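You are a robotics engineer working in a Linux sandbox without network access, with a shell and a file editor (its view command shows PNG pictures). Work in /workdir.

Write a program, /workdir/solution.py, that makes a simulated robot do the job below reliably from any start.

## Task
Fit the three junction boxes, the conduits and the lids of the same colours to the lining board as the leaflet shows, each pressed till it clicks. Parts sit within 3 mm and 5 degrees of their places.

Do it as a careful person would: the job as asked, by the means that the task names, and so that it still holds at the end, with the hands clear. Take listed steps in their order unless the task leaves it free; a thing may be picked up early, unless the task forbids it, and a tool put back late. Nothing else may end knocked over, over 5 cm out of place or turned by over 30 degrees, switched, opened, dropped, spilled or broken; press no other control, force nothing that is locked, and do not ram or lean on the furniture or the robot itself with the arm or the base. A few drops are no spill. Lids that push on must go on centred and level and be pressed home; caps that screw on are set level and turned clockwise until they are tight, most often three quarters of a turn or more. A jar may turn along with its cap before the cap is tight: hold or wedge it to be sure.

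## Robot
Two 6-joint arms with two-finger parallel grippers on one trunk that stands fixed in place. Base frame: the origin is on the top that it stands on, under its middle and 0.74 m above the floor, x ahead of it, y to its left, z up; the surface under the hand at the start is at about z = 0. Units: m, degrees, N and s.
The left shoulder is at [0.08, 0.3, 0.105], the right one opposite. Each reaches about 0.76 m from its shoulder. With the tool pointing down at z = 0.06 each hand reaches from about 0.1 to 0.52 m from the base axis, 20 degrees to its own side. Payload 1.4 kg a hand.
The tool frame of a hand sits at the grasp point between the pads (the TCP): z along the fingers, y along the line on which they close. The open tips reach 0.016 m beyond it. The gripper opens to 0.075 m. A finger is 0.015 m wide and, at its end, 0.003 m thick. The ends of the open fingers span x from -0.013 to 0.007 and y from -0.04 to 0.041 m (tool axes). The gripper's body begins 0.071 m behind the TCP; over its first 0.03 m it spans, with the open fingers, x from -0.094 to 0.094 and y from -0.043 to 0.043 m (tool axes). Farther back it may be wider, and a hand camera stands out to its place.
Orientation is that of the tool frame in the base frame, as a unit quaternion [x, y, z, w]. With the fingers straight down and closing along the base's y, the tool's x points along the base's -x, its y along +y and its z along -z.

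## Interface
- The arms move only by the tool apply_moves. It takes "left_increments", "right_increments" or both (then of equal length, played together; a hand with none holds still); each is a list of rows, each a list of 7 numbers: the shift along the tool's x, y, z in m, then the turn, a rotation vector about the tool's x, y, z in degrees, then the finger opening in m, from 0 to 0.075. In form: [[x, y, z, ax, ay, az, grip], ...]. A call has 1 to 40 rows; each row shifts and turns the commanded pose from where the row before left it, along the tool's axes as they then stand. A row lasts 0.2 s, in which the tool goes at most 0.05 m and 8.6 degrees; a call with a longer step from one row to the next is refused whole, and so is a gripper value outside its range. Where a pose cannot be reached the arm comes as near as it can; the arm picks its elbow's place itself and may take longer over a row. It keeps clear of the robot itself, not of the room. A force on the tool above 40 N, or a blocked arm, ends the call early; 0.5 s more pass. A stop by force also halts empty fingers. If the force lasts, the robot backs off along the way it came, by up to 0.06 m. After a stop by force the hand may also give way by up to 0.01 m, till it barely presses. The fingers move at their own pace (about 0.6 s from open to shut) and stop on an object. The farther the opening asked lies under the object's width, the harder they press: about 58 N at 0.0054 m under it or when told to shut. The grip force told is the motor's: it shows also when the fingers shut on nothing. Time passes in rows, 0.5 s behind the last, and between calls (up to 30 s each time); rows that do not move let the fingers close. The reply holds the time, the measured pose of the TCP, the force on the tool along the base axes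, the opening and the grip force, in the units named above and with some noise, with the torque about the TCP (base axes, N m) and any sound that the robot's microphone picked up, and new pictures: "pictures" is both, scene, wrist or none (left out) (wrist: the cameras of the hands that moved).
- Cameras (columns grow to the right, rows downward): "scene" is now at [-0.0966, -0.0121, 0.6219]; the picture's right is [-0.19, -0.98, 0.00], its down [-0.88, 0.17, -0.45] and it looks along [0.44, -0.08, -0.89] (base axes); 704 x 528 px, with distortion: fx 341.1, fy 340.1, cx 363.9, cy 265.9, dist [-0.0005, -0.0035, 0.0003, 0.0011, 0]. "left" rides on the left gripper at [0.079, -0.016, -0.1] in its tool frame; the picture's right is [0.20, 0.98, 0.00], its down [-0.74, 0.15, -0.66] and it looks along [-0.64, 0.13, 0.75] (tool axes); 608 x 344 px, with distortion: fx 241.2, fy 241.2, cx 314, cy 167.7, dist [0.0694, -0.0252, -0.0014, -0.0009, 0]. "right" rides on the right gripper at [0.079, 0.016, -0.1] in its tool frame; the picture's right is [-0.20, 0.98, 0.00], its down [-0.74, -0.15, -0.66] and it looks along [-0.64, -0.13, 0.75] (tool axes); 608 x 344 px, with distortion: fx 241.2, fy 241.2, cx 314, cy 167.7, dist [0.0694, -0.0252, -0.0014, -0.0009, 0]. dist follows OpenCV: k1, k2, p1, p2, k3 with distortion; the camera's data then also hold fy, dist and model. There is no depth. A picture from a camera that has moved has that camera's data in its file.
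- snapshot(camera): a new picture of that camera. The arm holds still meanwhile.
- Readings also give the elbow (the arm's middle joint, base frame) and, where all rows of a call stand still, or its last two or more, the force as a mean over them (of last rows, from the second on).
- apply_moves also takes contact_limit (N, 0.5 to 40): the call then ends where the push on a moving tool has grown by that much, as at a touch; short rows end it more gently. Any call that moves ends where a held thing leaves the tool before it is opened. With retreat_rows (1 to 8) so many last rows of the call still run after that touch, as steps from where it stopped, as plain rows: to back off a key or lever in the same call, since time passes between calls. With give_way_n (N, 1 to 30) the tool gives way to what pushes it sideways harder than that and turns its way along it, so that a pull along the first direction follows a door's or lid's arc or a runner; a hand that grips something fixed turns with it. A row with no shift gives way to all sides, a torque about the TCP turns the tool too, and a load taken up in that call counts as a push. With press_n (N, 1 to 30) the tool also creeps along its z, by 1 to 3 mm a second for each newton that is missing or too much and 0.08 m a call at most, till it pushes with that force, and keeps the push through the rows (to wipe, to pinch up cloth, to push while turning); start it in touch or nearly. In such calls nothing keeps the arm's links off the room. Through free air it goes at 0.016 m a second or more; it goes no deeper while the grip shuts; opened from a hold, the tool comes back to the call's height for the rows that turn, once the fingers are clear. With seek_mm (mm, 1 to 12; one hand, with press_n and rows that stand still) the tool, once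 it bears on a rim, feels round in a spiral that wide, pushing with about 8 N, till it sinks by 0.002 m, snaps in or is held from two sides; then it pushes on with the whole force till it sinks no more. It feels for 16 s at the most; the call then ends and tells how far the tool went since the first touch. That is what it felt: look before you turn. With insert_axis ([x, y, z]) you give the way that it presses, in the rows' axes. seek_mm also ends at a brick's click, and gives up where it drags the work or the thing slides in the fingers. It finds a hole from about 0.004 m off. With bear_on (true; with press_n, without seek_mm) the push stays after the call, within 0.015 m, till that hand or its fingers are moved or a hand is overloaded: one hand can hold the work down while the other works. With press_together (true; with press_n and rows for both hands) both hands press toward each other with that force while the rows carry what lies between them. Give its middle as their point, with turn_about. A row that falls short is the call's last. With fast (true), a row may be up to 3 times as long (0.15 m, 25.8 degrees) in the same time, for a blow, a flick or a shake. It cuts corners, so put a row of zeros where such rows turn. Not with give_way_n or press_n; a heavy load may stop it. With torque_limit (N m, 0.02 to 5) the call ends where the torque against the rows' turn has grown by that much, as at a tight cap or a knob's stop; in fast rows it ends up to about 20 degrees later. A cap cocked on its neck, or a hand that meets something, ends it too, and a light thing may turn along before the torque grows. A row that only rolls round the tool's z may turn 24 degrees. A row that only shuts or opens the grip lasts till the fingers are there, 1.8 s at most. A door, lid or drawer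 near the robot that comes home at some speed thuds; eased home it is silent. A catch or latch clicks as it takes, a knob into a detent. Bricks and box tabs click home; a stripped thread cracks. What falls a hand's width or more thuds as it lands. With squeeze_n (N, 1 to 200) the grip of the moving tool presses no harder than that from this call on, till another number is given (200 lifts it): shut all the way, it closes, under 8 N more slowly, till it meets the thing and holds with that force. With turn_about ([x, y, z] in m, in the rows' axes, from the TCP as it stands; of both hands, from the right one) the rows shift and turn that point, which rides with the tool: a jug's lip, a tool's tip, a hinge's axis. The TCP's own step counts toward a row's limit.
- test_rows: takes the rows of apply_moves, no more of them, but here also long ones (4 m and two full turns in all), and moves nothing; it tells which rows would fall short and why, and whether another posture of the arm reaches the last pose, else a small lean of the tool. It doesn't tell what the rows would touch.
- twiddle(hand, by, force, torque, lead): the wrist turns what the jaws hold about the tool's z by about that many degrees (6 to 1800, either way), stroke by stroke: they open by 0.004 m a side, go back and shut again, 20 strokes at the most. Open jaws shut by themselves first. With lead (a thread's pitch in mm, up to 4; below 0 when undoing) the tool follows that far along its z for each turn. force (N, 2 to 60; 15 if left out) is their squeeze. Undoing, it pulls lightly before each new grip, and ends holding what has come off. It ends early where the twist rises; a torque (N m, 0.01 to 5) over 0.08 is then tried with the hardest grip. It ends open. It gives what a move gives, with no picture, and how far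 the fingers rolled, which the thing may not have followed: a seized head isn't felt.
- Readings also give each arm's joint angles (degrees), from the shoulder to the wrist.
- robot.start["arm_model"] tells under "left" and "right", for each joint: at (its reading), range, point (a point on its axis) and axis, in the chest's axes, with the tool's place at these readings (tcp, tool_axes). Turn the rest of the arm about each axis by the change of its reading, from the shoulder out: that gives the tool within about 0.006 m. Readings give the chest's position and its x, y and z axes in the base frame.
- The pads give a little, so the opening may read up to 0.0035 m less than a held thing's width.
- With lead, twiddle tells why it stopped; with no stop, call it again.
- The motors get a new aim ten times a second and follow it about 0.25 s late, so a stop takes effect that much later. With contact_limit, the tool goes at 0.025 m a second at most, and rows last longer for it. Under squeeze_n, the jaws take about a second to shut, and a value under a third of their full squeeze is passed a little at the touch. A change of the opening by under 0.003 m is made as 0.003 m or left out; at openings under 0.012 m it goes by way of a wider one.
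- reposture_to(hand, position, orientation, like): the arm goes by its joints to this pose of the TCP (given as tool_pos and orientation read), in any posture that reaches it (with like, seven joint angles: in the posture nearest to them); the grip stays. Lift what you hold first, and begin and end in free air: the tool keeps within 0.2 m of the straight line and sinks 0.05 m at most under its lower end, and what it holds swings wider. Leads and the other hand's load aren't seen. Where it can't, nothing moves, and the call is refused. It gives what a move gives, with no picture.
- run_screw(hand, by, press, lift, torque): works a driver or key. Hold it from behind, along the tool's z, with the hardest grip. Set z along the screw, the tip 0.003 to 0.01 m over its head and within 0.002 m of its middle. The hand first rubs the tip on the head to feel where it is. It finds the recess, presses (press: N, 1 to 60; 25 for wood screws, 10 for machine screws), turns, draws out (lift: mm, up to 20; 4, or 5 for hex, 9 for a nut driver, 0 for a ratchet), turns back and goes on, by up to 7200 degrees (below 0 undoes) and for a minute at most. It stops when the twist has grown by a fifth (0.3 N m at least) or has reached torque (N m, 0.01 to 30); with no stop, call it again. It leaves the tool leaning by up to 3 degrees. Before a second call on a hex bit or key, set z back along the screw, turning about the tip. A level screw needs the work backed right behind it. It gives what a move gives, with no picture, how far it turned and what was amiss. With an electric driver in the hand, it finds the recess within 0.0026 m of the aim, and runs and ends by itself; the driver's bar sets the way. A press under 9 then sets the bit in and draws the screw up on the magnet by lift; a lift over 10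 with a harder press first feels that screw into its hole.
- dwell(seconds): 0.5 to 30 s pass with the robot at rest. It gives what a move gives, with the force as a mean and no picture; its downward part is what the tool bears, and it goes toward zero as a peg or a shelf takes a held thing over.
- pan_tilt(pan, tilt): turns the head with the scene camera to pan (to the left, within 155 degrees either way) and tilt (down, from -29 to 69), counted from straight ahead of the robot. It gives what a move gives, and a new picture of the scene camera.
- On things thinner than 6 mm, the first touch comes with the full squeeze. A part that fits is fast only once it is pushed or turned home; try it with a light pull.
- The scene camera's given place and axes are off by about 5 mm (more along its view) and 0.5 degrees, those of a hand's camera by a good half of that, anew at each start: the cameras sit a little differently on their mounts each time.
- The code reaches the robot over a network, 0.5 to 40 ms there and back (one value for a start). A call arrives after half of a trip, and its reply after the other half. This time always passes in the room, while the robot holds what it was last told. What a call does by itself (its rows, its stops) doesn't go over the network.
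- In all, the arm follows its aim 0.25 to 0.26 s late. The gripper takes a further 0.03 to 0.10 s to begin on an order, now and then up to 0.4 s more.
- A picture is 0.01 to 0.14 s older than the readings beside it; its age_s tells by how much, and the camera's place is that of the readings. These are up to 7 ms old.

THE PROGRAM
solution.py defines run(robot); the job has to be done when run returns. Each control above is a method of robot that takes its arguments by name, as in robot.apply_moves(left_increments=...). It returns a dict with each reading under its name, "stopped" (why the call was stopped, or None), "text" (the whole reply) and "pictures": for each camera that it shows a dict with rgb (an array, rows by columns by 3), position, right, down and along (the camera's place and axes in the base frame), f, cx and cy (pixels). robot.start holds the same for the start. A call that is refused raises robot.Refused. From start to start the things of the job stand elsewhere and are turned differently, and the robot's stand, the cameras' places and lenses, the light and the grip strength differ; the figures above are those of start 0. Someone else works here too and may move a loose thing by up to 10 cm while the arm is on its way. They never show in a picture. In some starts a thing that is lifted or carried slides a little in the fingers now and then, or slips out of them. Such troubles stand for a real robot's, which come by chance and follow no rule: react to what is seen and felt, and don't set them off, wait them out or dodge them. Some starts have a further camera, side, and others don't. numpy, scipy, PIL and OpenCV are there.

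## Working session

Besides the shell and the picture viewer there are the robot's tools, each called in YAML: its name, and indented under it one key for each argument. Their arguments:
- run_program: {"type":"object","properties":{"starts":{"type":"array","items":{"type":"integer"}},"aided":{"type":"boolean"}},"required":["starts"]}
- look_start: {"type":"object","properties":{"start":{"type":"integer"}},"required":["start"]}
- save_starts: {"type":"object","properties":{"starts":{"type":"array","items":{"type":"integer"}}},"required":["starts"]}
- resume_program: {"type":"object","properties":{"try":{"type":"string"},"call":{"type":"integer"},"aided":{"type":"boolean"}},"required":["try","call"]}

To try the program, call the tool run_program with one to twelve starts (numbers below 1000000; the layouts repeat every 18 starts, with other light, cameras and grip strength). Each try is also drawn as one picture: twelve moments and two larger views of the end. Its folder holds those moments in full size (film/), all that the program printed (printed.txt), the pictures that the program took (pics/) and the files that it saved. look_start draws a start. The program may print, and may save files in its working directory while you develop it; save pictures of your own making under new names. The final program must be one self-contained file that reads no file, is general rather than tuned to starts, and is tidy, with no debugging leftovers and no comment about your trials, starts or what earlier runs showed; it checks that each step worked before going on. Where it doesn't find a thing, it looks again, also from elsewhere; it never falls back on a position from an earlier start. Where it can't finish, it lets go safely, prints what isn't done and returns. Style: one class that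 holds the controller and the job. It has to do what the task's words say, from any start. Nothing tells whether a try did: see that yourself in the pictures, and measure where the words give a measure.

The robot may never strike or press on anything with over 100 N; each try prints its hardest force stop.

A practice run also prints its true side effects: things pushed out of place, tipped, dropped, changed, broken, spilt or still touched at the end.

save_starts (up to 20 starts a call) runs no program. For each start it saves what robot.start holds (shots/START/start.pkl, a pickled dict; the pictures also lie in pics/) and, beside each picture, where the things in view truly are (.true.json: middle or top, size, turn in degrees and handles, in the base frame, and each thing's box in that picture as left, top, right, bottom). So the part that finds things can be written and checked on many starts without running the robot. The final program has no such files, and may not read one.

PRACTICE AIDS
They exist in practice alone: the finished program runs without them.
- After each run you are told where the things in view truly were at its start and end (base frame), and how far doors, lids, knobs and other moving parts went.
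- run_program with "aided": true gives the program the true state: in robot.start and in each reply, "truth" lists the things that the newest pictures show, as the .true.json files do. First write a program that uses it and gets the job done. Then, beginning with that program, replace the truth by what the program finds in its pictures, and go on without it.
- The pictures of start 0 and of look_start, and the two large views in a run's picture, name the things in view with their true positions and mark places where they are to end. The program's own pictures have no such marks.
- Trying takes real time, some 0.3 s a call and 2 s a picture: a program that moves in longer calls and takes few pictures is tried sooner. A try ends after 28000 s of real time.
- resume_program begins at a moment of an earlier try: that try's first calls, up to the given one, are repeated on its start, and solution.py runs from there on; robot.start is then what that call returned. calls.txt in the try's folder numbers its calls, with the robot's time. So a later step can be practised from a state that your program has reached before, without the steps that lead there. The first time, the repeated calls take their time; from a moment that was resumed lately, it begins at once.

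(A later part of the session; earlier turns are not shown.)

```bash
cd /workdir && cat src/c_vision.py src/d_head.py
```

```text
# ---------------------------------------------------------------- pictures
# A scene is a list of (model, pose in the camera's frame); the thing sought comes first.


def prepare(shot, camera):
    """A picture with its lens data and, for each material, how much each pixel looks like it."""
    rgb = shot['rgb'].astype(np.float32)
    level = np.log(cv2.GaussianBlur(rgb, (0, 0), 0.8) + 6)
    level[..., 0] += 0.08 * ramp(rgb[..., 0], 244, 254) * (rgb[..., 1] < 200)
    red, blue, light = level[..., 0] - level[..., 1], level[..., 2] - level[..., 1], level.mean(2)
    exposed = (light > 3.5) & (light < 5.5)
    for radius in (0.25, 0.15, 0.08, 0.06):
        grey = exposed & (np.hypot(red, blue) < radius)
        if grey.any():
            red, blue = red - np.median(red[grey]), blue - np.median(blue[grey])
    looks = np.zeros((8,) + light.shape, np.float32)
    looks[ORANGE] = np.maximum(ramp(red, 0.32, 0.45), ramp(red + 0.6 * blue, 0.09, 0.17) * ramp(red, 0.12, 0.22))
    looks[ORANGE] *= ramp(-blue - 0.25 * red, 0, 0.06)
    looks[BLUE] = ramp(blue - red, 0.2, 0.45) * ramp(blue, 0.08, 0.2)
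    looks[GREEN] = ramp(-red, 0.12, 0.35) * ramp(-blue, 0.05, 0.2)
    looks[WOOD] = ramp(red - blue, 0.08, 0.25) * ramp(red, -0.1, 0) * ramp(-blue - 0.25 * red, -0.06, 0) * (1 - looks[ORANGE])
    looks[DARK] = 1.6 * ramp(-light, -5.1, -3.5)
    axes, _, back = np.linalg.svd(np.array([shot['right'], shot['down'], shot['along']]).T)
    given = shift(*shot['position'])
    given[:3, :3] = axes @ back
    lens = np.array([[shot['f'], 0, shot['cx']], [0, shot.get('fy', shot['f']), shot['cy']], [0, 0, 1.0]])
    return SimpleNamespace(camera=camera, given=given, lens=lens, distortion=np.array(shot.get('dist', [0.0] * 5), float),
                           size=np.array(light.shape[::-1]), looks=looks, light=light,
                           sharp=np.log(cv2.GaussianBlur(rgb, (0, 0), 0.6) + 20))


def project(picture, points):
    k1, k2, p1, p2, k3 = picture.distortion.tolist()
    depth = np.maximum(points[..., 2], 1e-3)
    x, y = points[..., 0] / depth, points[..., 1] / depth
    r = np.minimum(x * x + y * y, 3.0)
    gain = 1 + r * (k1 + r * (k2 + r * k3))
    x, y = x * gain + 2 * p1 * x * y + p2 * (r + 2 * x * x), y * gain + p1 * (r + 2 * y * y) + 2 * p2 * x * y
    return np.stack([x, y], -1) * picture.lens.diagonal()[:2] + picture.lens[:2, 2]


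def rays(picture, pixels):
    pixels = np.asarray(pixels, float).reshape(-1, 1, 2)
    flat = cv2.undistortPoints(pixels, picture.lens, picture.distortion).reshape(-1, 2)
    return np.c_[flat, np.ones(len(flat))]


def inside(picture, pixels, border=0):
    return ((pixels > border) & (pixels < picture.size - 1 - border)).all(-1)


def sample(image, pixels):
    return cv2.remap(image, pixels.astype(np.float32), None, cv2.INTER_LINEAR, borderMode=cv2.BORDER_REPLICATE)


def disc(width):
    return cv2.getStructuringElement(cv2.MORPH_ELLIPSE, (width, width))


def ridges(light, cell):
    """How much each cell of a plan view looks like a light strip no wider than a conduit."""
    return ramp(cv2.morphologyEx(light, cv2.MORPH_TOPHAT, disc(2 * round(0.015 / cell) + 1)), 0.03, 0.15)


def plan_view(pictures, height, cell, area=TABLE):
    """A grid over the table at this height, and a function that resamples one image a picture on it."""
    grid = np.stack(np.meshgrid(np.arange(*area[0], cell), np.arange(*area[1], cell), height, indexing='ij'), -1)[:, :, 0]
    pixels = [project(picture, move(inv(picture.pose), grid)) for picture in pictures]
    off_centre = np.array([abs(2 * at / picture.size - 1).max(-1) for picture, at in zip(pictures, pixels)])

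    def resample(images):
        layers = np.array([sample(image.astype(np.float32), at) for image, at in zip(images, pixels)])
        return np.take_along_axis(layers, off_centre.argmin(0)[None], 0)[0] * (off_centre.min(0) < 0.99)

    return grid, resample


def best_overlay(views, grid, patches, headings):
    """Score and pose at which weighted rectangles (view, weight, x0, x1, y0, y1) cover the most of plan views."""
    cell, best = 1000 * (grid[1, 0, 0] - grid[0, 0, 0]), (-np.inf, None)
    radius = int(np.hypot(*abs(np.array(patches)[:, 2:].reshape(-1, 2, 2)).max((0, 2))) / cell) + 1
    offsets = np.c_[np.mgrid[-radius:radius + 1, -radius:radius + 1].reshape(2, -1).T * cell, np.zeros((2 * radius + 1) ** 2)]
    for heading in headings:
        x, y, _ = move(rz(-heading), offsets).T.reshape(3, 2 * radius + 1, -1)
        kernels = np.zeros((len(views),) + x.shape, np.float32)
        for view, weight, x0, x1, y0, y1 in patches:
            kernels[view] += weight * ramp(np.minimum(x - x0, x1 - x), -cell / 2, cell / 2) * ramp(np.minimum(y - y0, y1 - y), -cell / 2, cell / 2)
        score = sum(cv2.filter2D(view, -1, kernel, borderType=cv2.BORDER_CONSTANT) for view, kernel in zip(views, kernels))
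        score /= np.maximum(kernels, 0).sum()
        if score.max() > best[0]:
            best = score.max(), shift(*grid.reshape(-1, 3)[score.argmax()]) @ rz(heading)
    return best


def cast(scene, directions):
    """Depth, material, surface normal and scene index of what each ray meets first."""
    count = len(directions)
    depth, material = np.full(count, 9.0), np.full(count, BACKGROUND)
    normal, which = np.zeros((count, 3)), np.full(count, -1)
    units = directions / norm(directions)[:, None]
    for index, (model, pose) in enumerate(scene):
        middle = move(pose, model.corners.mean(0))[0]
        near = np.flatnonzero(norm(np.cross(units, middle)) < norm(move(pose, model.corners) - middle).max())
        normals = model.planes[:, :3] @ pose[:3, :3].T
        slope = (directions[near] @ normals.T + 1e-12).astype(np.float32)
        reach = (normals @ pose[:3, 3] - model.planes[:, 3]).astype(np.float32) / slope
        entries = np.where(slope < 0, reach, np.float32(-9))
        enter = np.maximum.reduceat(entries, model.first, axis=1)
        leave = np.minimum.reduceat(np.where(slope > 0, reach, np.float32(9)), model.first, axis=1)
        enter[(enter >= leave) | (enter < 0.005)] = 9
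        hit = enter.min(1) < depth[near]
        solid, near = enter[hit].argmin(1), near[hit]
        face = np.where(model.owner == solid[:, None], entries[hit], -9).argmax(1)
        depth[near], material[near], normal[near], which[near] = enter[hit].min(1), model.materials[solid], normals[face], index
    return depth, material, normal, which


def render(picture, scene, cell=4):
    """Coarse images of the depth, the material and the scene index that the picture should show."""
    grid = np.mgrid[0:picture.size[0]:cell, 0:picture.size[1]:cell].T
    depth, material, _, which = cast(scene, rays(picture, grid + (cell - 1) / 2))
    return [cv2.resize(image.reshape(grid.shape[:2]).astype(np.float32), tuple(picture.size), interpolation=cv2.INTER_NEAREST)
            for image in (depth, material, which)]


def visible_edges(picture, scene, most=1500):
    """Points on the first model's edges that should show, with the materials on both sides of them."""
    model, pose = scene[0]
    points, eye = move(pose, model.points), inv(pose)[:3, 3] - model.points
    left, right = (eye * model.left).sum(1) > 0, (eye * model.right).sum(1) > 0
    rounded = (model.left * model.right).sum(1) > 0.9
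    pixels = project(picture, points)
    shown = np.flatnonzero(np.where(rounded, left != right, left | right) & inside(picture, pixels, 3)
                           & (norm(points[:, :2]) < 1.7 * points[:, 2]))
    if len(shown) < 10:
        return None
    shown = shown[np.linspace(0, len(shown) - 1, min(most, len(shown))).astype(int)]
    points, pixels = points[shown], pixels[shown]
    along = project(picture, points + 1e-4 * model.tangents[shown] @ pose[:3, :3].T) - pixels
    along /= norm(along)[:, None] + 1e-12
    across = along @ [[0, 1], [-1, 0]]
    probes = pixels + np.array([-1.6, -0.05, 0.05, 1.6])[:, None, None] * across
    depth, material, normal, which = (a.reshape(4, -1, *a.shape[1:]) for a in cast(scene, rays(picture, probes)))
    nearest = depth[1:3].min(0) - points[:, 2]
    keep = (nearest > -0.0015) & (nearest < 0.002) & (which[1:3] == 0).any(0)
    keep &= (material[1] != material[2]) | ((normal[1] * normal[2]).sum(1) < 0.8) | (abs(depth[1] - depth[2]) > 0.004)
    keep &= (material[0] == material[1]) & (material[2] == material[3]) & (material[1:3] != DARK).any(0)
    if keep.sum() < 10:
        return None
    return SimpleNamespace(points=model.points[shown[keep]], pixels=pixels[keep], along=along[keep], across=across[keep],
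                           behind=material[0, keep], ahead=material[3, keep])


def match_edges(picture, edges, reach):
    """For each edge point, how far across it the picture's best edge lies, and how good that is."""
    steps = np.arange(-reach - 2, reach + 2.01, 0.5)
    pixels = edges.pixels[:, None] + steps[:, None] * edges.across[:, None]
    profile = sum(sample(picture.sharp, pixels + k * edges.along[:, None]) for k in (-1.5, 0, 1.5)) / 3
    slope = norm(profile[:, 5:-3] - profile[:, 3:-5])
    looks, rows = np.array([sample(image, pixels) for image in picture.looks]), np.arange(len(pixels))
    behind, ahead = looks[edges.behind, rows], looks[edges.ahead, rows]
    change = (behind - ahead)[:, :-8] - (behind - ahead)[:, 8:]
    crease = np.where(edges.behind[:, None] <= WOOD, 0.5 * np.minimum(behind[:, :-8], behind[:, 8:]), 0.5)
    unmarked = (edges.behind == edges.ahead) | (np.minimum(edges.behind, edges.ahead) > DARK)
    quality = np.where(unmarked[:, None], crease, ramp(change, 0, 0.67)) * slope / (slope + 0.08) * ramp(slope, 0.015, 0.04)
    quality *= np.exp(-0.5 * (steps[4:-4] / reach) ** 2)
    quality = quality[:, 1:-1] * (slope[:, 1:-1] >= slope[:, :-2]) * (slope[:, 1:-1] > slope[:, 2:])
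    best = quality.argmax(1)
    before, at, after = (slope[rows, best + k] for k in range(3))
    refinement = 0.25 * np.clip((before - after) / np.minimum(before - 2 * at + after, -1e-6), -1, 1)
    return steps[best + 5] + refinement, quality[rows, best]


def contrast(picture, material, pixels, outward, width):
    """How well each pixel lies on the outline of a material; pale things show only as a step in brightness."""
    image, width = (picture.light, width / 3) if material == PALE else (picture.looks[material], width)
    image, reach = cv2.GaussianBlur(image, (0, 0), 0.6 * width), 0.7 * width * outward
    step = sample(image, pixels - reach) - sample(image, pixels + reach)
    return np.maximum(step, -0.5 * step) / (abs(step) + 0.12) if material == PALE else step


def align(picture, scene, doubt, count=1500):
    """Coarse pose of the first model: a random search for where its outline meets changes of material."""
    (model, prior), rng = scene[0], np.random.default_rng(0)
    steps = rng.multivariate_normal(np.zeros(6), doubt, 3 * count)
    best, weights = np.zeros(6), inv(doubt)
    uncovered = (render(picture, scene[1:])[1] != DARK).astype(np.float32)
    for number, width in enumerate((10, 7, 5, 3)):
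        edges = visible_edges(picture, [(model, prior @ twist(best))] + scene[1:] * (number > 0))
        if edges is None:
            break
        material = np.minimum(edges.behind, edges.ahead)
        odds = ((edges.behind != edges.ahead) | (material == PALE)) * np.array([3, 3, 3, 1, 0, 1, 0, 0])[material]
        if np.count_nonzero(odds) < 10:
            break
        chosen = rng.choice(len(odds), min(np.count_nonzero(odds), 250), replace=False, p=odds / odds.sum())
        outward = edges.across[chosen] * np.where(edges.behind == material, 1, -1)[chosen, None]
        steps[0] = best
        pixels = project(picture, move(prior @ twist(steps), edges.points[chosen]).astype(np.float32))
        support = np.zeros(pixels.shape[:2])
        for kind in set(material[chosen]):
            mine = material[chosen] == kind
            support[:, mine] = contrast(picture, kind, pixels[:, mine], outward[mine], width)
        score = (support * inside(picture, pixels) * sample(uncovered, pixels)).mean(1) - 0.002 * (steps @ weights * steps).sum(1)
        elite = steps[np.argsort(-score)[:count // 30]]
        best = elite[0]
        steps = rng.choice(elite, count) + rng.multivariate_normal(np.zeros(6), 0.3 * np.cov(elite.T) + 0.002 * doubt, count)
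    return prior @ twist(best)


def track(picture, scene, doubt, start=None, reaches=(6, 4, 2.5, 2)):
    """Fine pose of the first model by a robust fit of its edges, with its covariance and the share that fits."""
    (model, prior), weights = scene[0], inv(doubt)
    pose = prior if start is None else start
    for reach in reaches:
        edges = visible_edges(picture, [(model, pose)] + scene[1:])
        if edges is None:
            return SimpleNamespace(pose=prior, doubt=doubt, fit=0.0, count=0)
        offset, quality = match_edges(picture, edges, reach)
        goal = edges.pixels + offset[:, None] * edges.across
        for scale in (reach / 2, reach / 3.5, max(reach / 6, 0.5)):
            nudged = pose @ twist(np.r_[np.zeros((1, 6)), 1e-5 * np.eye(6)])
            misses = ((goal - project(picture, move(nudged, edges.points))) * edges.across).sum(-1)
            miss, slopes = misses[0], (misses[0] - misses[1:]) / 1e-5
            weighted = 0.45 * slopes * quality / (1 + (miss / scale) ** 2) ** 2
            information = weighted @ slopes.T + weights
            pose = pose @ twist(np.linalg.solve(information, weighted @ miss - weights @ between(prior, pose)))
    fit = np.mean((abs(miss) < 1) & (quality > 0.1))
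    return SimpleNamespace(pose=pose, doubt=inv(information), fit=fit, count=len(miss))


# ---------------------------------------------------------------- the job

WIDEST = 0.075
TUCKED, PARKED = (-15, 85, 70, 0, 0), (38, 50, 75, 0, 0)
FRICTION = np.array([0.2, 0.65, -0.7, 0.7, 0.5, 0.45])
STIFFNESS = np.array([80, 80, 80, 10, 10, 10])  # N m per radian
# The errors of a camera's place: joint offsets, then twists of the base, of the hand, and one that changes with posture.
ARM_ERROR = np.r_[0, 0.8, 0.4, 0, 0, 0, 0, 0, -0.002, 0, np.radians(-0.9), 0, np.zeros(12)]
ARM_DOUBT = np.diag(np.r_[np.square([1.5, 1.5, 1.5, 3.5, 2.5, 3.5]), spread((12, 6, 2.5), (0.3, 0.4, 0.1)).diagonal(),
                          spread(2, 1.5).diagonal(), spread(2, 0.4).diagonal()])
DOUBTS = {'left': ARM_DOUBT, 'right': ARM_DOUBT,
          'scene': np.diag(np.r_[np.zeros(12), spread((4, 4, 7), 0.5).diagonal(), spread(1, 0.25).diagonal()])}
ON_TABLE = spread((8, 8, 0.3), (0.1, 0.1, 8))
IN_FINGERS = spread((2, 0.4, 2), (0.3, 1.5, 0.3))
FIXED = spread(0.01, 0.001)


class Setback(Exception):
    """A step did not work as planned."""


class Fitter:
    """Finds the parts, carries them to the board, presses them home and checks them."""

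    def __init__(self, robot):
        self.robot, self.reply = robot, robot.start
        self.aim = {hand: self.reading(hand) for hand in SIDE}
        self.opening = dict.fromkeys(SIDE, WIDEST)
        self.mount = {hand: inv(self.aim[hand]) @ prepare(robot.start['pictures'][hand], hand).given for hand in SIDE}
        self.fingers = {hand: inv(self.mount[hand]) for hand in SIDE}
        self.error = {camera: ARM_ERROR * (camera in SIDE) for camera in DOUBTS}
        self.doubt = dict(DOUBTS)
        self.last_place = dict.fromkeys(self.error, np.eye(4))
        self.calibrated, self.parked, self.clicked = set(), set(), False
        self.board, self.rack, self.leaflet, self.stand = (
            SimpleNamespace(name=name, model=model(), pose=None, doubt=ON_TABLE, holder=None)
            for name, model in (('board', board_model), ('rack', rack_model), ('leaflet', leaflet_model), ('stand', stand_model)))
        self.stand.pose = np.eye(4)
        self.parts = make_parts()

    # ------------------------------------------------------------ where things are

    def reading(self, hand):
        turned = Rotation.from_quat(self.reply[hand + '_orientation']).as_rotvec()
        return twist(np.r_[self.reply[hand + '_tool_pos'], turned])

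    def joints(self, hand):
        return inverse(hand, self.reading(hand))

    def camera_pose(self, camera, given, error):
        """Where a camera that is read to be at `given` truly is, with these errors."""
        offset = twist(error[..., 12:18] + error[..., 18:])
        if camera not in SIDE:
            return given @ offset
        joints = inverse(camera, given @ inv(self.mount[camera])) + error[..., :6]
        return twist(error[..., 6:12]) @ forward(camera, joints) @ offset @ inv(self.fingers[camera])

    def tool_offset(self, hand):
        return twist(self.error[hand][12:18] + self.error[hand][18:])

    def tool_pose(self, hand, joints=None):
        """The true pose of the tool at these joint readings."""
        joints, error = self.joints(hand) if joints is None else joints, self.error[hand]
        return twist(error[6:12]) @ forward(hand, joints + error[:6]) @ self.tool_offset(hand)

    def joints_for(self, hand, tool):
        """The joint readings at which the tool truly has this pose."""
        error = self.error[hand]
        return inverse(hand, inv(twist(error[6:12])) @ tool @ inv(self.tool_offset(hand))) - error[:6]

    def standing(self, without=None):
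        """Everything whose place is known and that no hand holds."""
        return [thing for thing in (self.board, self.rack, self.leaflet, self.stand, *self.parts)
                if thing.pose is not None and thing.holder is None and thing is not without]

    def arms(self, pictures):
        """The links of the arms that did not take these pictures."""
        return [SimpleNamespace(model=model, pose=pose) for hand in SIDE if hand != pictures[0].camera
                for model, pose in zip(LINKS, links(hand, self.joints(hand)))]

    def load(self, hand):
        return next((part for part in self.parts if part.holder == hand), None)

    # ------------------------------------------------------------ looking

    def take_picture(self, camera):
        picture = prepare(self.robot.snapshot(camera=camera)['pictures'][camera], camera)
        distance, angle = apart(self.last_place[camera], picture.given)
        kept = np.r_[np.ones(18), np.full(6, 0.98 * np.exp(-distance / 0.25 - angle / 60))]
        self.error[camera], self.doubt[camera] = self.error[camera] * kept, self.doubt[camera] * np.outer(kept, kept)
        self.doubt[camera][18:, 18:] += (1 - kept[-1] ** 2) * DOUBTS[camera][18:, 18:]
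        self.last_place[camera] = picture.given
        picture.pose = self.camera_pose(camera, picture.given, self.error[camera])
        return picture

    def scene(self, picture, without=None):
        """The models that may hide something in this picture."""
        scene, hand = [(thing.model, inv(picture.pose) @ thing.pose) for thing in self.standing(without)], picture.camera
        if hand in SIDE:
            tool, part = self.fingers[hand], self.load(hand)
            scene += [(finger_model(round(1000 * self.reply[hand + '_finger_gap'])), tool), (PALM, tool)]
            if part is not None and part is not without:
                scene.append((part.model, tool @ inv(part.grasp)))
        return scene

    def sight(self, picture, thing, guesses=np.eye(4)[None], least=0.4):
        """Fit a standing thing's model to a picture, and correct both its pose and the camera's by what is seen."""
        camera = picture.camera
        error, doubt = self.error[camera], self.doubt[camera]
        expected = inv(self.camera_pose(camera, picture.given, error + np.r_[np.zeros((1, 24)), 1e-5 * np.eye(24)])) @ thing.pose
        slopes = between(expected[0], expected[1:]).T / 1e-5
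        total, others = slopes @ doubt @ slopes.T + thing.doubt, self.scene(picture, thing)
        rough = align(picture, [(thing.model, expected[0])] + others, total + spread(4, 0.5))
        fits = [track(picture, [(thing.model, expected[0] @ guess)] + others, carried(total, inv(guess)), rough @ guess)
                for guess in guesses]
        best = int(np.argmax([found.fit for found in fits]))
        found, guess = fits[best], guesses[best]
        if found.fit < least or found.count < 40:
            return False
        gain, pose = doubt @ slopes.T @ inv(total), thing.pose
        for _ in range(3):
            miss = between(inv(self.camera_pose(camera, picture.given, error)) @ pose, found.pose @ inv(guess))
            error, pose = error + gain @ miss, pose @ twist(thing.doubt @ inv(total) @ miss)
        self.error[camera], self.doubt[camera] = error, doubt - gain @ (total - carried(found.doubt, guess)) @ gain.T
        thing.pose, picture.pose = pose @ guess, self.camera_pose(camera, picture.given, error)
        return True

    def sight_fingers(self, picture):
        """Measure where the fingers are in their camera's view; the camera is least sure along that view."""
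        hand = picture.camera
        model, nominal = finger_model(round(1000 * self.reply[hand + '_finger_gap'])), inv(self.mount[hand])
        scene, doubt = [(model, nominal), (PALM, nominal)], carried(spread((2.5, 2.5, 6), 0.3), self.mount[hand])
        found = max((track(picture, scene, doubt, shift(z=depth) @ nominal, (10, 6, 4, 2.5, 2))
                     for depth in (-0.008, 0, 0.008)), key=lambda found: found.fit)
        if found.fit > 0.55:
            self.fingers[hand] = found.pose
        return found.fit > 0.55

    def sight_load(self, picture, part):
        """Correct how a part sits in the hand: the pads centre and square it, but it can slide and swivel between them."""
        tool, others, fits = self.fingers[picture.camera], self.scene(picture, part), []
        doubt = carried(IN_FINGERS, part.taken) + spread(0, (0, 0, part.spin))
        for slip in (np.eye(4), ry(-7), ry(7), shift(z=0.006), shift(0.005), shift(-0.005), shift(z=0.012), ry(-15), ry(15)):
            scene = [(part.model, tool @ slip @ inv(part.taken))] + others
            fits.append(track(picture, scene, doubt * (4 if fits else 1), tool @ slip @ inv(part.grasp), (10, 6, 4, 2.5, 2)))
            if fits[0].fit > 0.65:
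                break
        found = max(fits, key=lambda found: found.fit + 0.1 * (found is fits[0]))
        if found.fit < 0.45:
            return False
        part.grasp = inv(found.pose) @ tool
        if found is not fits[0]:
            part.taken = part.taken @ twist(between(part.taken, part.grasp) * (1, 0, 1, 0, 1, 0))
        return True
```

```bash
cd /workdir && cat src/e_survey.py src/f_motion.py
```

```text
    # ------------------------------------------------------------ finding things

    def survey(self):
        """Park both arms and find everything loose with the head camera."""
        self.park()
        pictures = [self.turn_head(pan) for pan in (38, -38, 0)]
        if self.board.pose is None:
            self.find_board(pictures)
        for picture in pictures:
            self.sight(picture, self.board)
        earlier = [(part, part.pose) for part in self.parts if not part.fitted]
        for part, _ in earlier:
            part.pose = None
        self.find_leaflet(pictures)
        self.find_rack(pictures)
        self.find_parts(pictures)
        for part, pose in earlier:
            if part.pose is None:
                part.pose = pose

    def search(self):
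        """Survey the table; look for whatever the arms hide from the head with the hands' cameras."""
        self.survey()
        for places in (((0.2, 80), (0.2, 30)), ((0.5, 60), (0.5, 20), (0.5, -20), (0.2, -40))):
            for hand, (radius, azimuth) in product(('right', 'left'), places):
                if not self.missing():
                    return
                self.take_up(hand)
                place = shift(0.06, 0.3 * SIDE[hand]) @ rz(azimuth * SIDE[hand]) @ shift(radius)
                self.travel(hand, self.viewpoint(hand, place[:3, 3]))
                self.find_parts([self.take_picture(hand)])

    def missing(self):
        return [part for part in self.parts if part.pose is None]

    def find_parts(self, pictures):
        for part in self.missing():
            if part.material in COLOURS:
                self.find_coloured(pictures, part)
        self.find_conduits(pictures, [part for part in self.missing() if part.kind == 'conduit'])

    def turn_head(self, pan):
        self.robot.pan_tilt(pan=pan, tilt=55)
        self.reply = self.robot.dwell(seconds=0.5)
        return self.take_picture('scene')

    @staticmethod
    def best_picture(pictures, pose):
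        """The picture that shows this pose nearest to its middle."""
        places = np.array([(inv(picture.pose) @ pose)[:3, 3] for picture in pictures])
        return pictures[np.argmax(places[:, 2] / norm(places))]

    def find_board(self, pictures):
        """The board is a wooden rectangle with three holes and a coloured label beside each."""
        grid, resample = plan_view(pictures, BOARD_TOP, 0.006)
        patches = [(WOOD, -1, -135, 135, -220, 220), (WOOD, 2, -115, 115, -200, 200)]
        for colour, (x, y) in HOLES.items():
            label = np.sign(y) * 173
            patches += [(WOOD, -3, x - 24, x + 24, y - 24, y + 24), (colour, 20, x - 20, x + 20, label - 6, label + 6)]
        views = [resample([picture.looks[material] for picture in pictures]) for material in range(WOOD + 1)]
        self.board.pose = best_overlay(views, grid, patches, range(0, 360, 5))[1]
        self.board.doubt = spread((12, 12, 0.01), (0.001, 0.001, 3))
        if not self.sight(pictures[-1], self.board):
            self.board.pose = None
            raise Setback('the board is not to be seen')
        self.board.doubt = FIXED

    def hidden(self, pictures, resample, things):
        """Plan view of where these things cover the table."""
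        return resample([render(picture, [(thing.model, inv(picture.pose) @ thing.pose) for thing in things], 2)[2] >= 0
                         for picture in pictures])

    def find_leaflet(self, pictures):
        """The leaflet is told by its drawings of the boxes, which lie at two heights."""
        views, patches = [], []
        for height, x, half, places in ((0.225, 29, 8, (21, -82, -182)), (0.177, 3, 12, (55, -45, -146))):
            grid, resample = plan_view(pictures, height, 0.004)
            for colour, y in zip(COLOURS, places):
                patches += [(len(views), weight, x - r, x + r, y - r, y + r) for weight, r in ((1.2, half), (-0.2, 2 * half))]
                views.append(resample([picture.looks[colour] for picture in pictures]))
        score, pose = best_overlay(views, grid, patches, range(-40, 41, 2))
        self.leaflet.score = score
        if score > 0.3:
            self.leaflet.pose = shift(z=-height) @ pose

    def find_rack(self, pictures):
        """The rack is the wood that is left over."""
        grid, resample = plan_view(pictures, 0.01, 0.004)
        free = 1 - self.hidden(pictures, resample, self.standing(self.rack))
        wood = resample([picture.looks[WOOD] for picture in pictures]) * free
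        tubes = ridges(resample([picture.light for picture in pictures]), 0.004) * (1 - wood) * free
        patches = [(0, 2, -42, 42, -88, 88), (0, -1, -60, 60, -105, 105), (1, 0.6, -42, 42, -88, 88)]
        score, pose = best_overlay([wood, tubes], grid, patches, range(-90, 90, 3))
        self.rack.score = score
        if score > 0.3:
            self.rack.pose, self.rack.doubt = shift(z=-0.01) @ pose, spread((4, 4, 0.1), (0.1, 0.1, 1.5))
            self.sight(self.best_picture(pictures, self.rack.pose), self.rack, least=0.3)

    def find_coloured(self, pictures, part):
        """Put a box or lid on the unclaimed blob of its colour that its outline covers best."""
        colour, cell, best = part.material, 0.002, 0
        grid, resample = plan_view(pictures, 0.0, cell)
        own = cv2.morphologyEx(resample([picture.looks[colour] for picture in pictures]), cv2.MORPH_CLOSE, disc(13))
        unclear = resample([np.maximum(picture.looks[:WOOD].sum(0), ramp(-picture.light, -3.6, -3.2)) for picture in pictures])
        claimed = [thing for thing in self.standing() if thing is self.leaflet or getattr(thing, 'material', None) == colour]
        evidence = (own - 1 + np.maximum(own, unclear)) * (1 - self.hidden(pictures, resample, claimed + self.arms(pictures)))
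        _, _, stats, centres = cv2.connectedComponentsWithStats((evidence > 0).astype(np.uint8))
        for column, row in centres[1:][stats[1:, cv2.CC_STAT_AREA] * cell ** 2 > 0.001].astype(int):
            spot = shift(*grid[row, column])
            eye = self.best_picture(pictures, spot).pose[:3, 3]
            window = np.s_[max(row - 60, 0):row + 60, max(column - 60, 0):column + 60]
            for pose in spot @ rz(np.arange(0, 90, 10)) @ shift(z=part.rest):
                corners = move(pose, part.model.corners)
                shadow = (eye + (corners - eye) * eye[2] / (eye[2] - corners[:, 2:]))[:, :2]
                middle, outline = shadow.mean(0), np.zeros((101, 101), np.float32)
                cv2.fillConvexPoly(outline, cv2.convexHull(((shadow - middle) / cell + 50.5)[:, ::-1].astype(np.int32)), 1)
                score = cv2.filter2D(evidence[window], -1, outline, borderType=cv2.BORDER_CONSTANT)
                if score.max() > max(best, 0.4 * outline.sum()):
                    offset = (grid[window].reshape(-1, 3)[score.argmax(), :2] - middle) * (1 - pose[2, 3] / eye[2])
                    best, part.pose = score.max(), shift(*offset) @ pose
        if best:
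            part.doubt = spread((3, 3, 0.3), (0.1, 0.1, 6))
            self.sight(self.best_picture(pictures, part.pose), part, part.guesses, 0.3)
            part.doubt = ON_TABLE

    def find_conduits(self, pictures, parts):
        """Conduits are grey ridges that are lighter than the table beside them; the longest is taken first."""
        height, cell = 0.016, 0.003
        grid, resample = plan_view(pictures, height, cell)
        light = resample([picture.light for picture in pictures])
        grey = 1 - resample([np.minimum(picture.looks[:WOOD + 1].sum(0), 1) for picture in pictures])
        on_rack = cv2.erode(self.hidden(pictures, resample, [thing for thing in self.standing() if thing is self.rack]), disc(5))
        covered = self.hidden(pictures, resample, self.standing(self.rack) + self.arms(pictures))
        evidence = (2 * np.maximum(ridges(light, cell), on_rack) * grey - 1) * (1 - covered)
        evidence[(light == 0) | (np.hypot(grid[..., 0], abs(grid[..., 1]) - 0.3) > 0.72)] = -1
        for part in sorted(parts, key=lambda part: -part.length):
            half = 500 * part.length
            patches = [(0, 1, -half, half, -4, 4), (1, -0.5, half + 5, half + 35, -4, 4), (1, -0.5, -half - 35, -half - 5, -4, 4)]
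            score, pose = best_overlay([evidence, np.maximum(evidence, 0)], grid, patches, range(0, 180, 3))
            part.score = score
            if score > 0.15:
                local = move(inv(pose), grid)
                evidence[(abs(local[..., 0]) < part.length / 2 + 0.01) & (abs(local[..., 1]) < 0.012)] = -0.5
                part.pose = pose
                self.lay_down(part, self.best_picture(pictures, pose).pose[:3, 3], 0.005)

    def lay_down(self, part, eye, above):
        """Slide a conduit along the lines of sight till it rests on the table or the rack."""
        places = np.linspace(-0.5, 0.5, 41) * part.length
        seen = move(part.pose, np.outer(places, (1, 0, 0)))
        heights = np.full(len(places), part.rest)
        for _ in range(2):
            points = eye + (seen - eye) * ((heights + above - eye[2]) / (seen[:, 2] - eye[2]))[:, None]
            props = np.full(len(places), part.rest)
            if self.rack.pose is not None:
                x, y, _ = abs(move(inv(self.rack.pose), points)).T
                props += (y < 0.088) * (x < 0.04) * np.where(x > 0.024, 0.012, 0.003)
            slopes = np.linspace(-0.25, 0.25, 101)
            middles = (props - np.outer(slopes, places)).max(1)
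            best = np.argmin(middles + 1e-4 * abs(slopes))
            heights = middles[best] + slopes[best] * places
        along = points[-1] - points[0]
        part.pose = shift(*points[20, :2], heights[20]) @ rz(np.degrees(np.arctan2(along[1], along[0]))) @ ry(-np.degrees(slopes[best]))
        height, tilt = (4, 3) if props.max() > part.rest else (1, 1)
        part.doubt = spread((8, 6, height), (0.01, tilt, 0.6 / part.length))

    # ------------------------------------------------------------ moving

    def play(self, hand, poses, **options):
        """Lead an arm's aim through these poses; False if the robot stopped on the way."""
        rows = []
        for pose in poses:
            step = between(self.aim[hand], pose)
            offset, turned = step[:3].round(4), np.degrees(step[3:]).round(1)
            self.aim[hand] = self.aim[hand] @ twist(np.r_[offset, np.radians(turned)])
            rows.append([*offset.tolist(), *turned.tolist(), self.opening[hand]])
        for first in range(0, len(rows), 40):
            self.reply = self.robot.apply_moves(**{hand + '_increments': rows[first:first + 40]}, pictures='none', **options)
            for sound in re.findall('snap|click|pop', self.reply.get('heard', '')):
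                self.clicked = sound != 'pop'
            if self.reply['stopped']:
                self.aim[hand] = self.reading(hand)
                return False
        return True

    def follow(self, hand, waypoints, step=0.035, **options):
        """Turn the joints evenly from each waypoint to the next."""
        path, poses = [inverse(hand, self.aim[hand]), *waypoints], []
        if np.isnan(path).any():
            raise Setback('a pose is out of reach')
        for a, b in zip(path, path[1:]):
            fine = forward(hand, np.linspace(a, b, 21))
            distance, angle = apart(fine[:-1], fine[1:])
            count = int(20 * max(distance.max() / step, angle.max() / 8)) + 1
            poses += list(forward(hand, np.linspace(a, b, count + 1)[1:])) + [fine[-1]] * (count > 1)
        return self.play(hand, poses, **options)

    def glide(self, hand, *tools, step=0.01):
        """Move the tool straight from pose to pose, leading each joint by as much as its friction holds it back."""
        stops, waypoints = [self.tool_pose(hand), *tools], []
        for a, b in zip(stops, stops[1:]):
            count = int(apart(a, b)[0] / step) + 1
            path = self.joints_for(hand, a @ twist(np.linspace(0, 1, count + 1)[:, None] * between(a, b)))
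            waypoints += list(path[1:] + abs(FRICTION) * np.tanh((path[1:] - path[0]) / 0.15))
        return self.follow(hand, waypoints)

    def settle(self, hand, tool):
        """Bring the tool exactly to a nearby pose in free air: a fading shake frees the joints from their friction."""
        goal = self.joints_for(hand, tool)
        fade = np.linspace(2, 0, 11) * (-1) ** np.arange(11)
        for _ in range(3):
            if not self.follow(hand, [goal, *(goal + np.outer(fade, FRICTION))]):
                raise Setback('the arm was stopped')
            self.aim[hand] = self.reading(hand)
            distance, angle = apart(self.tool_pose(hand), tool)
            if distance < 0.0012 and angle < 0.4:
                return

    def bear_down(self, hand, tools, point, force, shake=0.0):
        """Aim the soft joints so that, along these poses, they push a point straight down; a shake overcomes their friction."""
        path, nudges = self.joints_for(hand, tools), np.degrees(1e-4) * np.eye(6)
        levers = (move(self.tool_pose(hand, path[-1] + nudges) @ inv(tools[-1]), point[None])[:, 0, 2] - point[2]) / 1e-4
        path += np.outer(shake * (-1) ** np.arange(len(path)), FRICTION) - np.degrees(force * levers / STIFFNESS)
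        return self.follow(hand, np.clip(path, LOWEST, HIGHEST))

    def set_fingers(self, hand, opening):
        self.opening[hand] = float(np.clip(opening, 0, WIDEST))
        self.play(hand, [self.aim[hand]] * 3)

    def room(self, hand, joints, gap, things, load=None, most=0.03):
        """How far the arm, the hand and its load stay from these things, for each row of joint angles."""
        spheres, tools = hand_spheres(hand, gap), self.tool_pose(hand, joints)
        room = np.minimum(clearance(things, move(tools, spheres[:, :3]), spheres[:, 3], most),
                          clearance(things, arm_spheres(hand, joints + self.error[hand][:6]), 0.045, most))
        if load is not None:
            points = move(tools @ inv(load.grasp), load.model.points[::len(load.model.points) // 120])
            upper_arm = move(inv(links(hand, joints)[0]), points)
            room = np.minimum(room, np.minimum(clearance(things, points, 0, most), norm(upper_arm[..., :2]).min(-1) - 0.045))
        return room

    def travel(self, hand, goal):
        """Go to these joint angles by the lowest of some arches that keeps clear of everything."""
        if hand in self.parked:
            self.parked.remove(hand)
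            self.follow(hand, [np.r_[self.joints(hand)[0], TUCKED], np.r_[goal[0], TUCKED]])
        start, choices = self.joints(hand), []
        arches = sorted(((a, b) for a in (0, 6, 14, 25) for b in (0, 6, 14, 25)), key=sum)
        routes = [[raised(start, a)] * (a > 0) + [raised(goal, b)] * (b > 0) + [goal] for a, b in arches]
        routes += [[raised(start, a), np.r_[start[0], TUCKED[:4], start[5]], np.r_[goal[0], TUCKED[:4], goal[5]], raised(goal, a), goal]
                   for a in (12, 0)]
        for route in routes:
            path = np.vstack([np.linspace(a, b, int(abs(b - a).max() / 3) + 3) for a, b in zip([start] + route, route)])
            room = self.room(hand, path, self.reply[hand + '_finger_gap'], self.standing(), self.load(hand))
            gone = np.r_[0, np.cumsum(norm(np.diff(forward(hand, path)[:, :3, 3], axis=0)))]
            needed = np.minimum(0.028, np.minimum(room[0] + 0.3 * gone, room[-1] + 0.3 * (gone[-1] - gone)) - 0.003)
            choices.append(((needed - room).max(), route))
            if choices[-1][0] <= 0:
                break
        if not self.follow(hand, min(choices, key=lambda choice: choice[0])[1]):
            raise Setback('the arm was stopped')

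    def park(self, hands=tuple(SIDE)):
        """Fold arms away to the rear, where they hide nothing and are in nobody's way."""
        for hand in hands:
            if hand not in self.parked:
                self.travel(hand, np.r_[self.joints(hand)[0], TUCKED])
                self.follow(hand, [np.r_[137 * SIDE[hand], TUCKED], np.r_[137 * SIDE[hand], PARKED]])
                self.parked.add(hand)

    def viewpoint(self, hand, point, roll=0.0):
        """Joint angles from which a hand's camera sees this point from well above everything."""
        base = shift(0.06, 0.3 * SIDE[hand])
        x, y = point[:2] - base[:2, 3]
        radii = np.clip(np.hypot(x, y) - 0.12, 0.2, 0.42) - np.arange(0, 0.2, 0.02)
        tools = base @ rz(np.degrees(np.arctan2(y, x))) @ shift(radii[:, None], 0, 0.17) @ ry(-np.arange(0, 41, 4)) @ rz(roll) @ DOWN
        joints = self.joints_for(hand, tools).reshape(-1, 6)
        joints = joints[slack(joints) > 4]
        return joints[np.argmax(self.room(hand, joints, WIDEST, self.standing(), most=0.05).round(3))]

    def vantage(self, hand, part, tool):
        """Joint angles near a grasp from which the camera looks steeply down on the part, or on one end of a long one."""
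        slide, lift, lean, roll = (axis.ravel() for axis in np.meshgrid(
            np.unique(np.linspace(-0.6, 0.6, 13) * part.length), part.hover + np.array([0.015, 0.04, 0.07]),
            np.arange(-30, 31, 10), (0, -40, 40, -80, 80)))
        tools = shift(z=lift) @ part.pose @ shift(slide) @ inv(part.pose) @ tool @ ry(lean) @ rz(roll)
        joints = self.joints_for(hand, tools)
        able = slack(joints) > 1
        if not able.any():
            raise Setback('it is out of reach')
        joints, cameras = joints[able], tools[able] @ inv(self.fingers[hand])
        ends = move(part.pose, part.model.corners.mean(0) + np.outer((-0.5, 0.5), (part.length, 0, 0)))
        seen, sight_lines = move(inv(cameras), ends), cameras[:, None, :3, 3] - ends
        x, y = seen[..., 0] / seen[..., 2], seen[..., 1] / seen[..., 2]
        along = ends[:, None] + np.linspace(0.08, 0.7, 8)[:, None] * sight_lines[:, :, None]
        hidden = ramp(-clearance(self.standing(part), along, 0), -0.006, 0)
        cost = (ramp(abs(x), 0.7, 1.1) + ramp(abs(y + 0.35), 0.15, 0.35) + hidden) * 3 + norm(sight_lines[..., :2]) / sight_lines[..., 2]
        cost = cost.min(1) + norm(joints - self.joints_for(hand, tool)) / 100
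        cost += 20 * ramp(-self.room(hand, joints, WIDEST, self.standing()), -0.015, 0)
        return joints[cost.argmin()]

    def take_up(self, hand):
        """Make this the working arm; the first time, learn its errors from some views of the board."""
        self.park([other for other in SIDE if other != hand])
        if hand in self.calibrated:
            return
        seen, fingers_seen = 0, False
        for y, roll in ((0, 0), (-0.12, 35), (0.12, -35), (0, 20), (0.12, 0), (-0.12, 0)):
            self.travel(hand, self.viewpoint(hand, move(self.board.pose, np.array([0, y, 0]))[0], roll))
            picture = self.take_picture(hand)
            fingers_seen = fingers_seen or self.sight_fingers(picture)
            seen += self.sight(picture, self.board)
            if seen == 3:
                self.calibrated.add(hand)
                return
        raise Setback("the hand's camera does not find the board")
```

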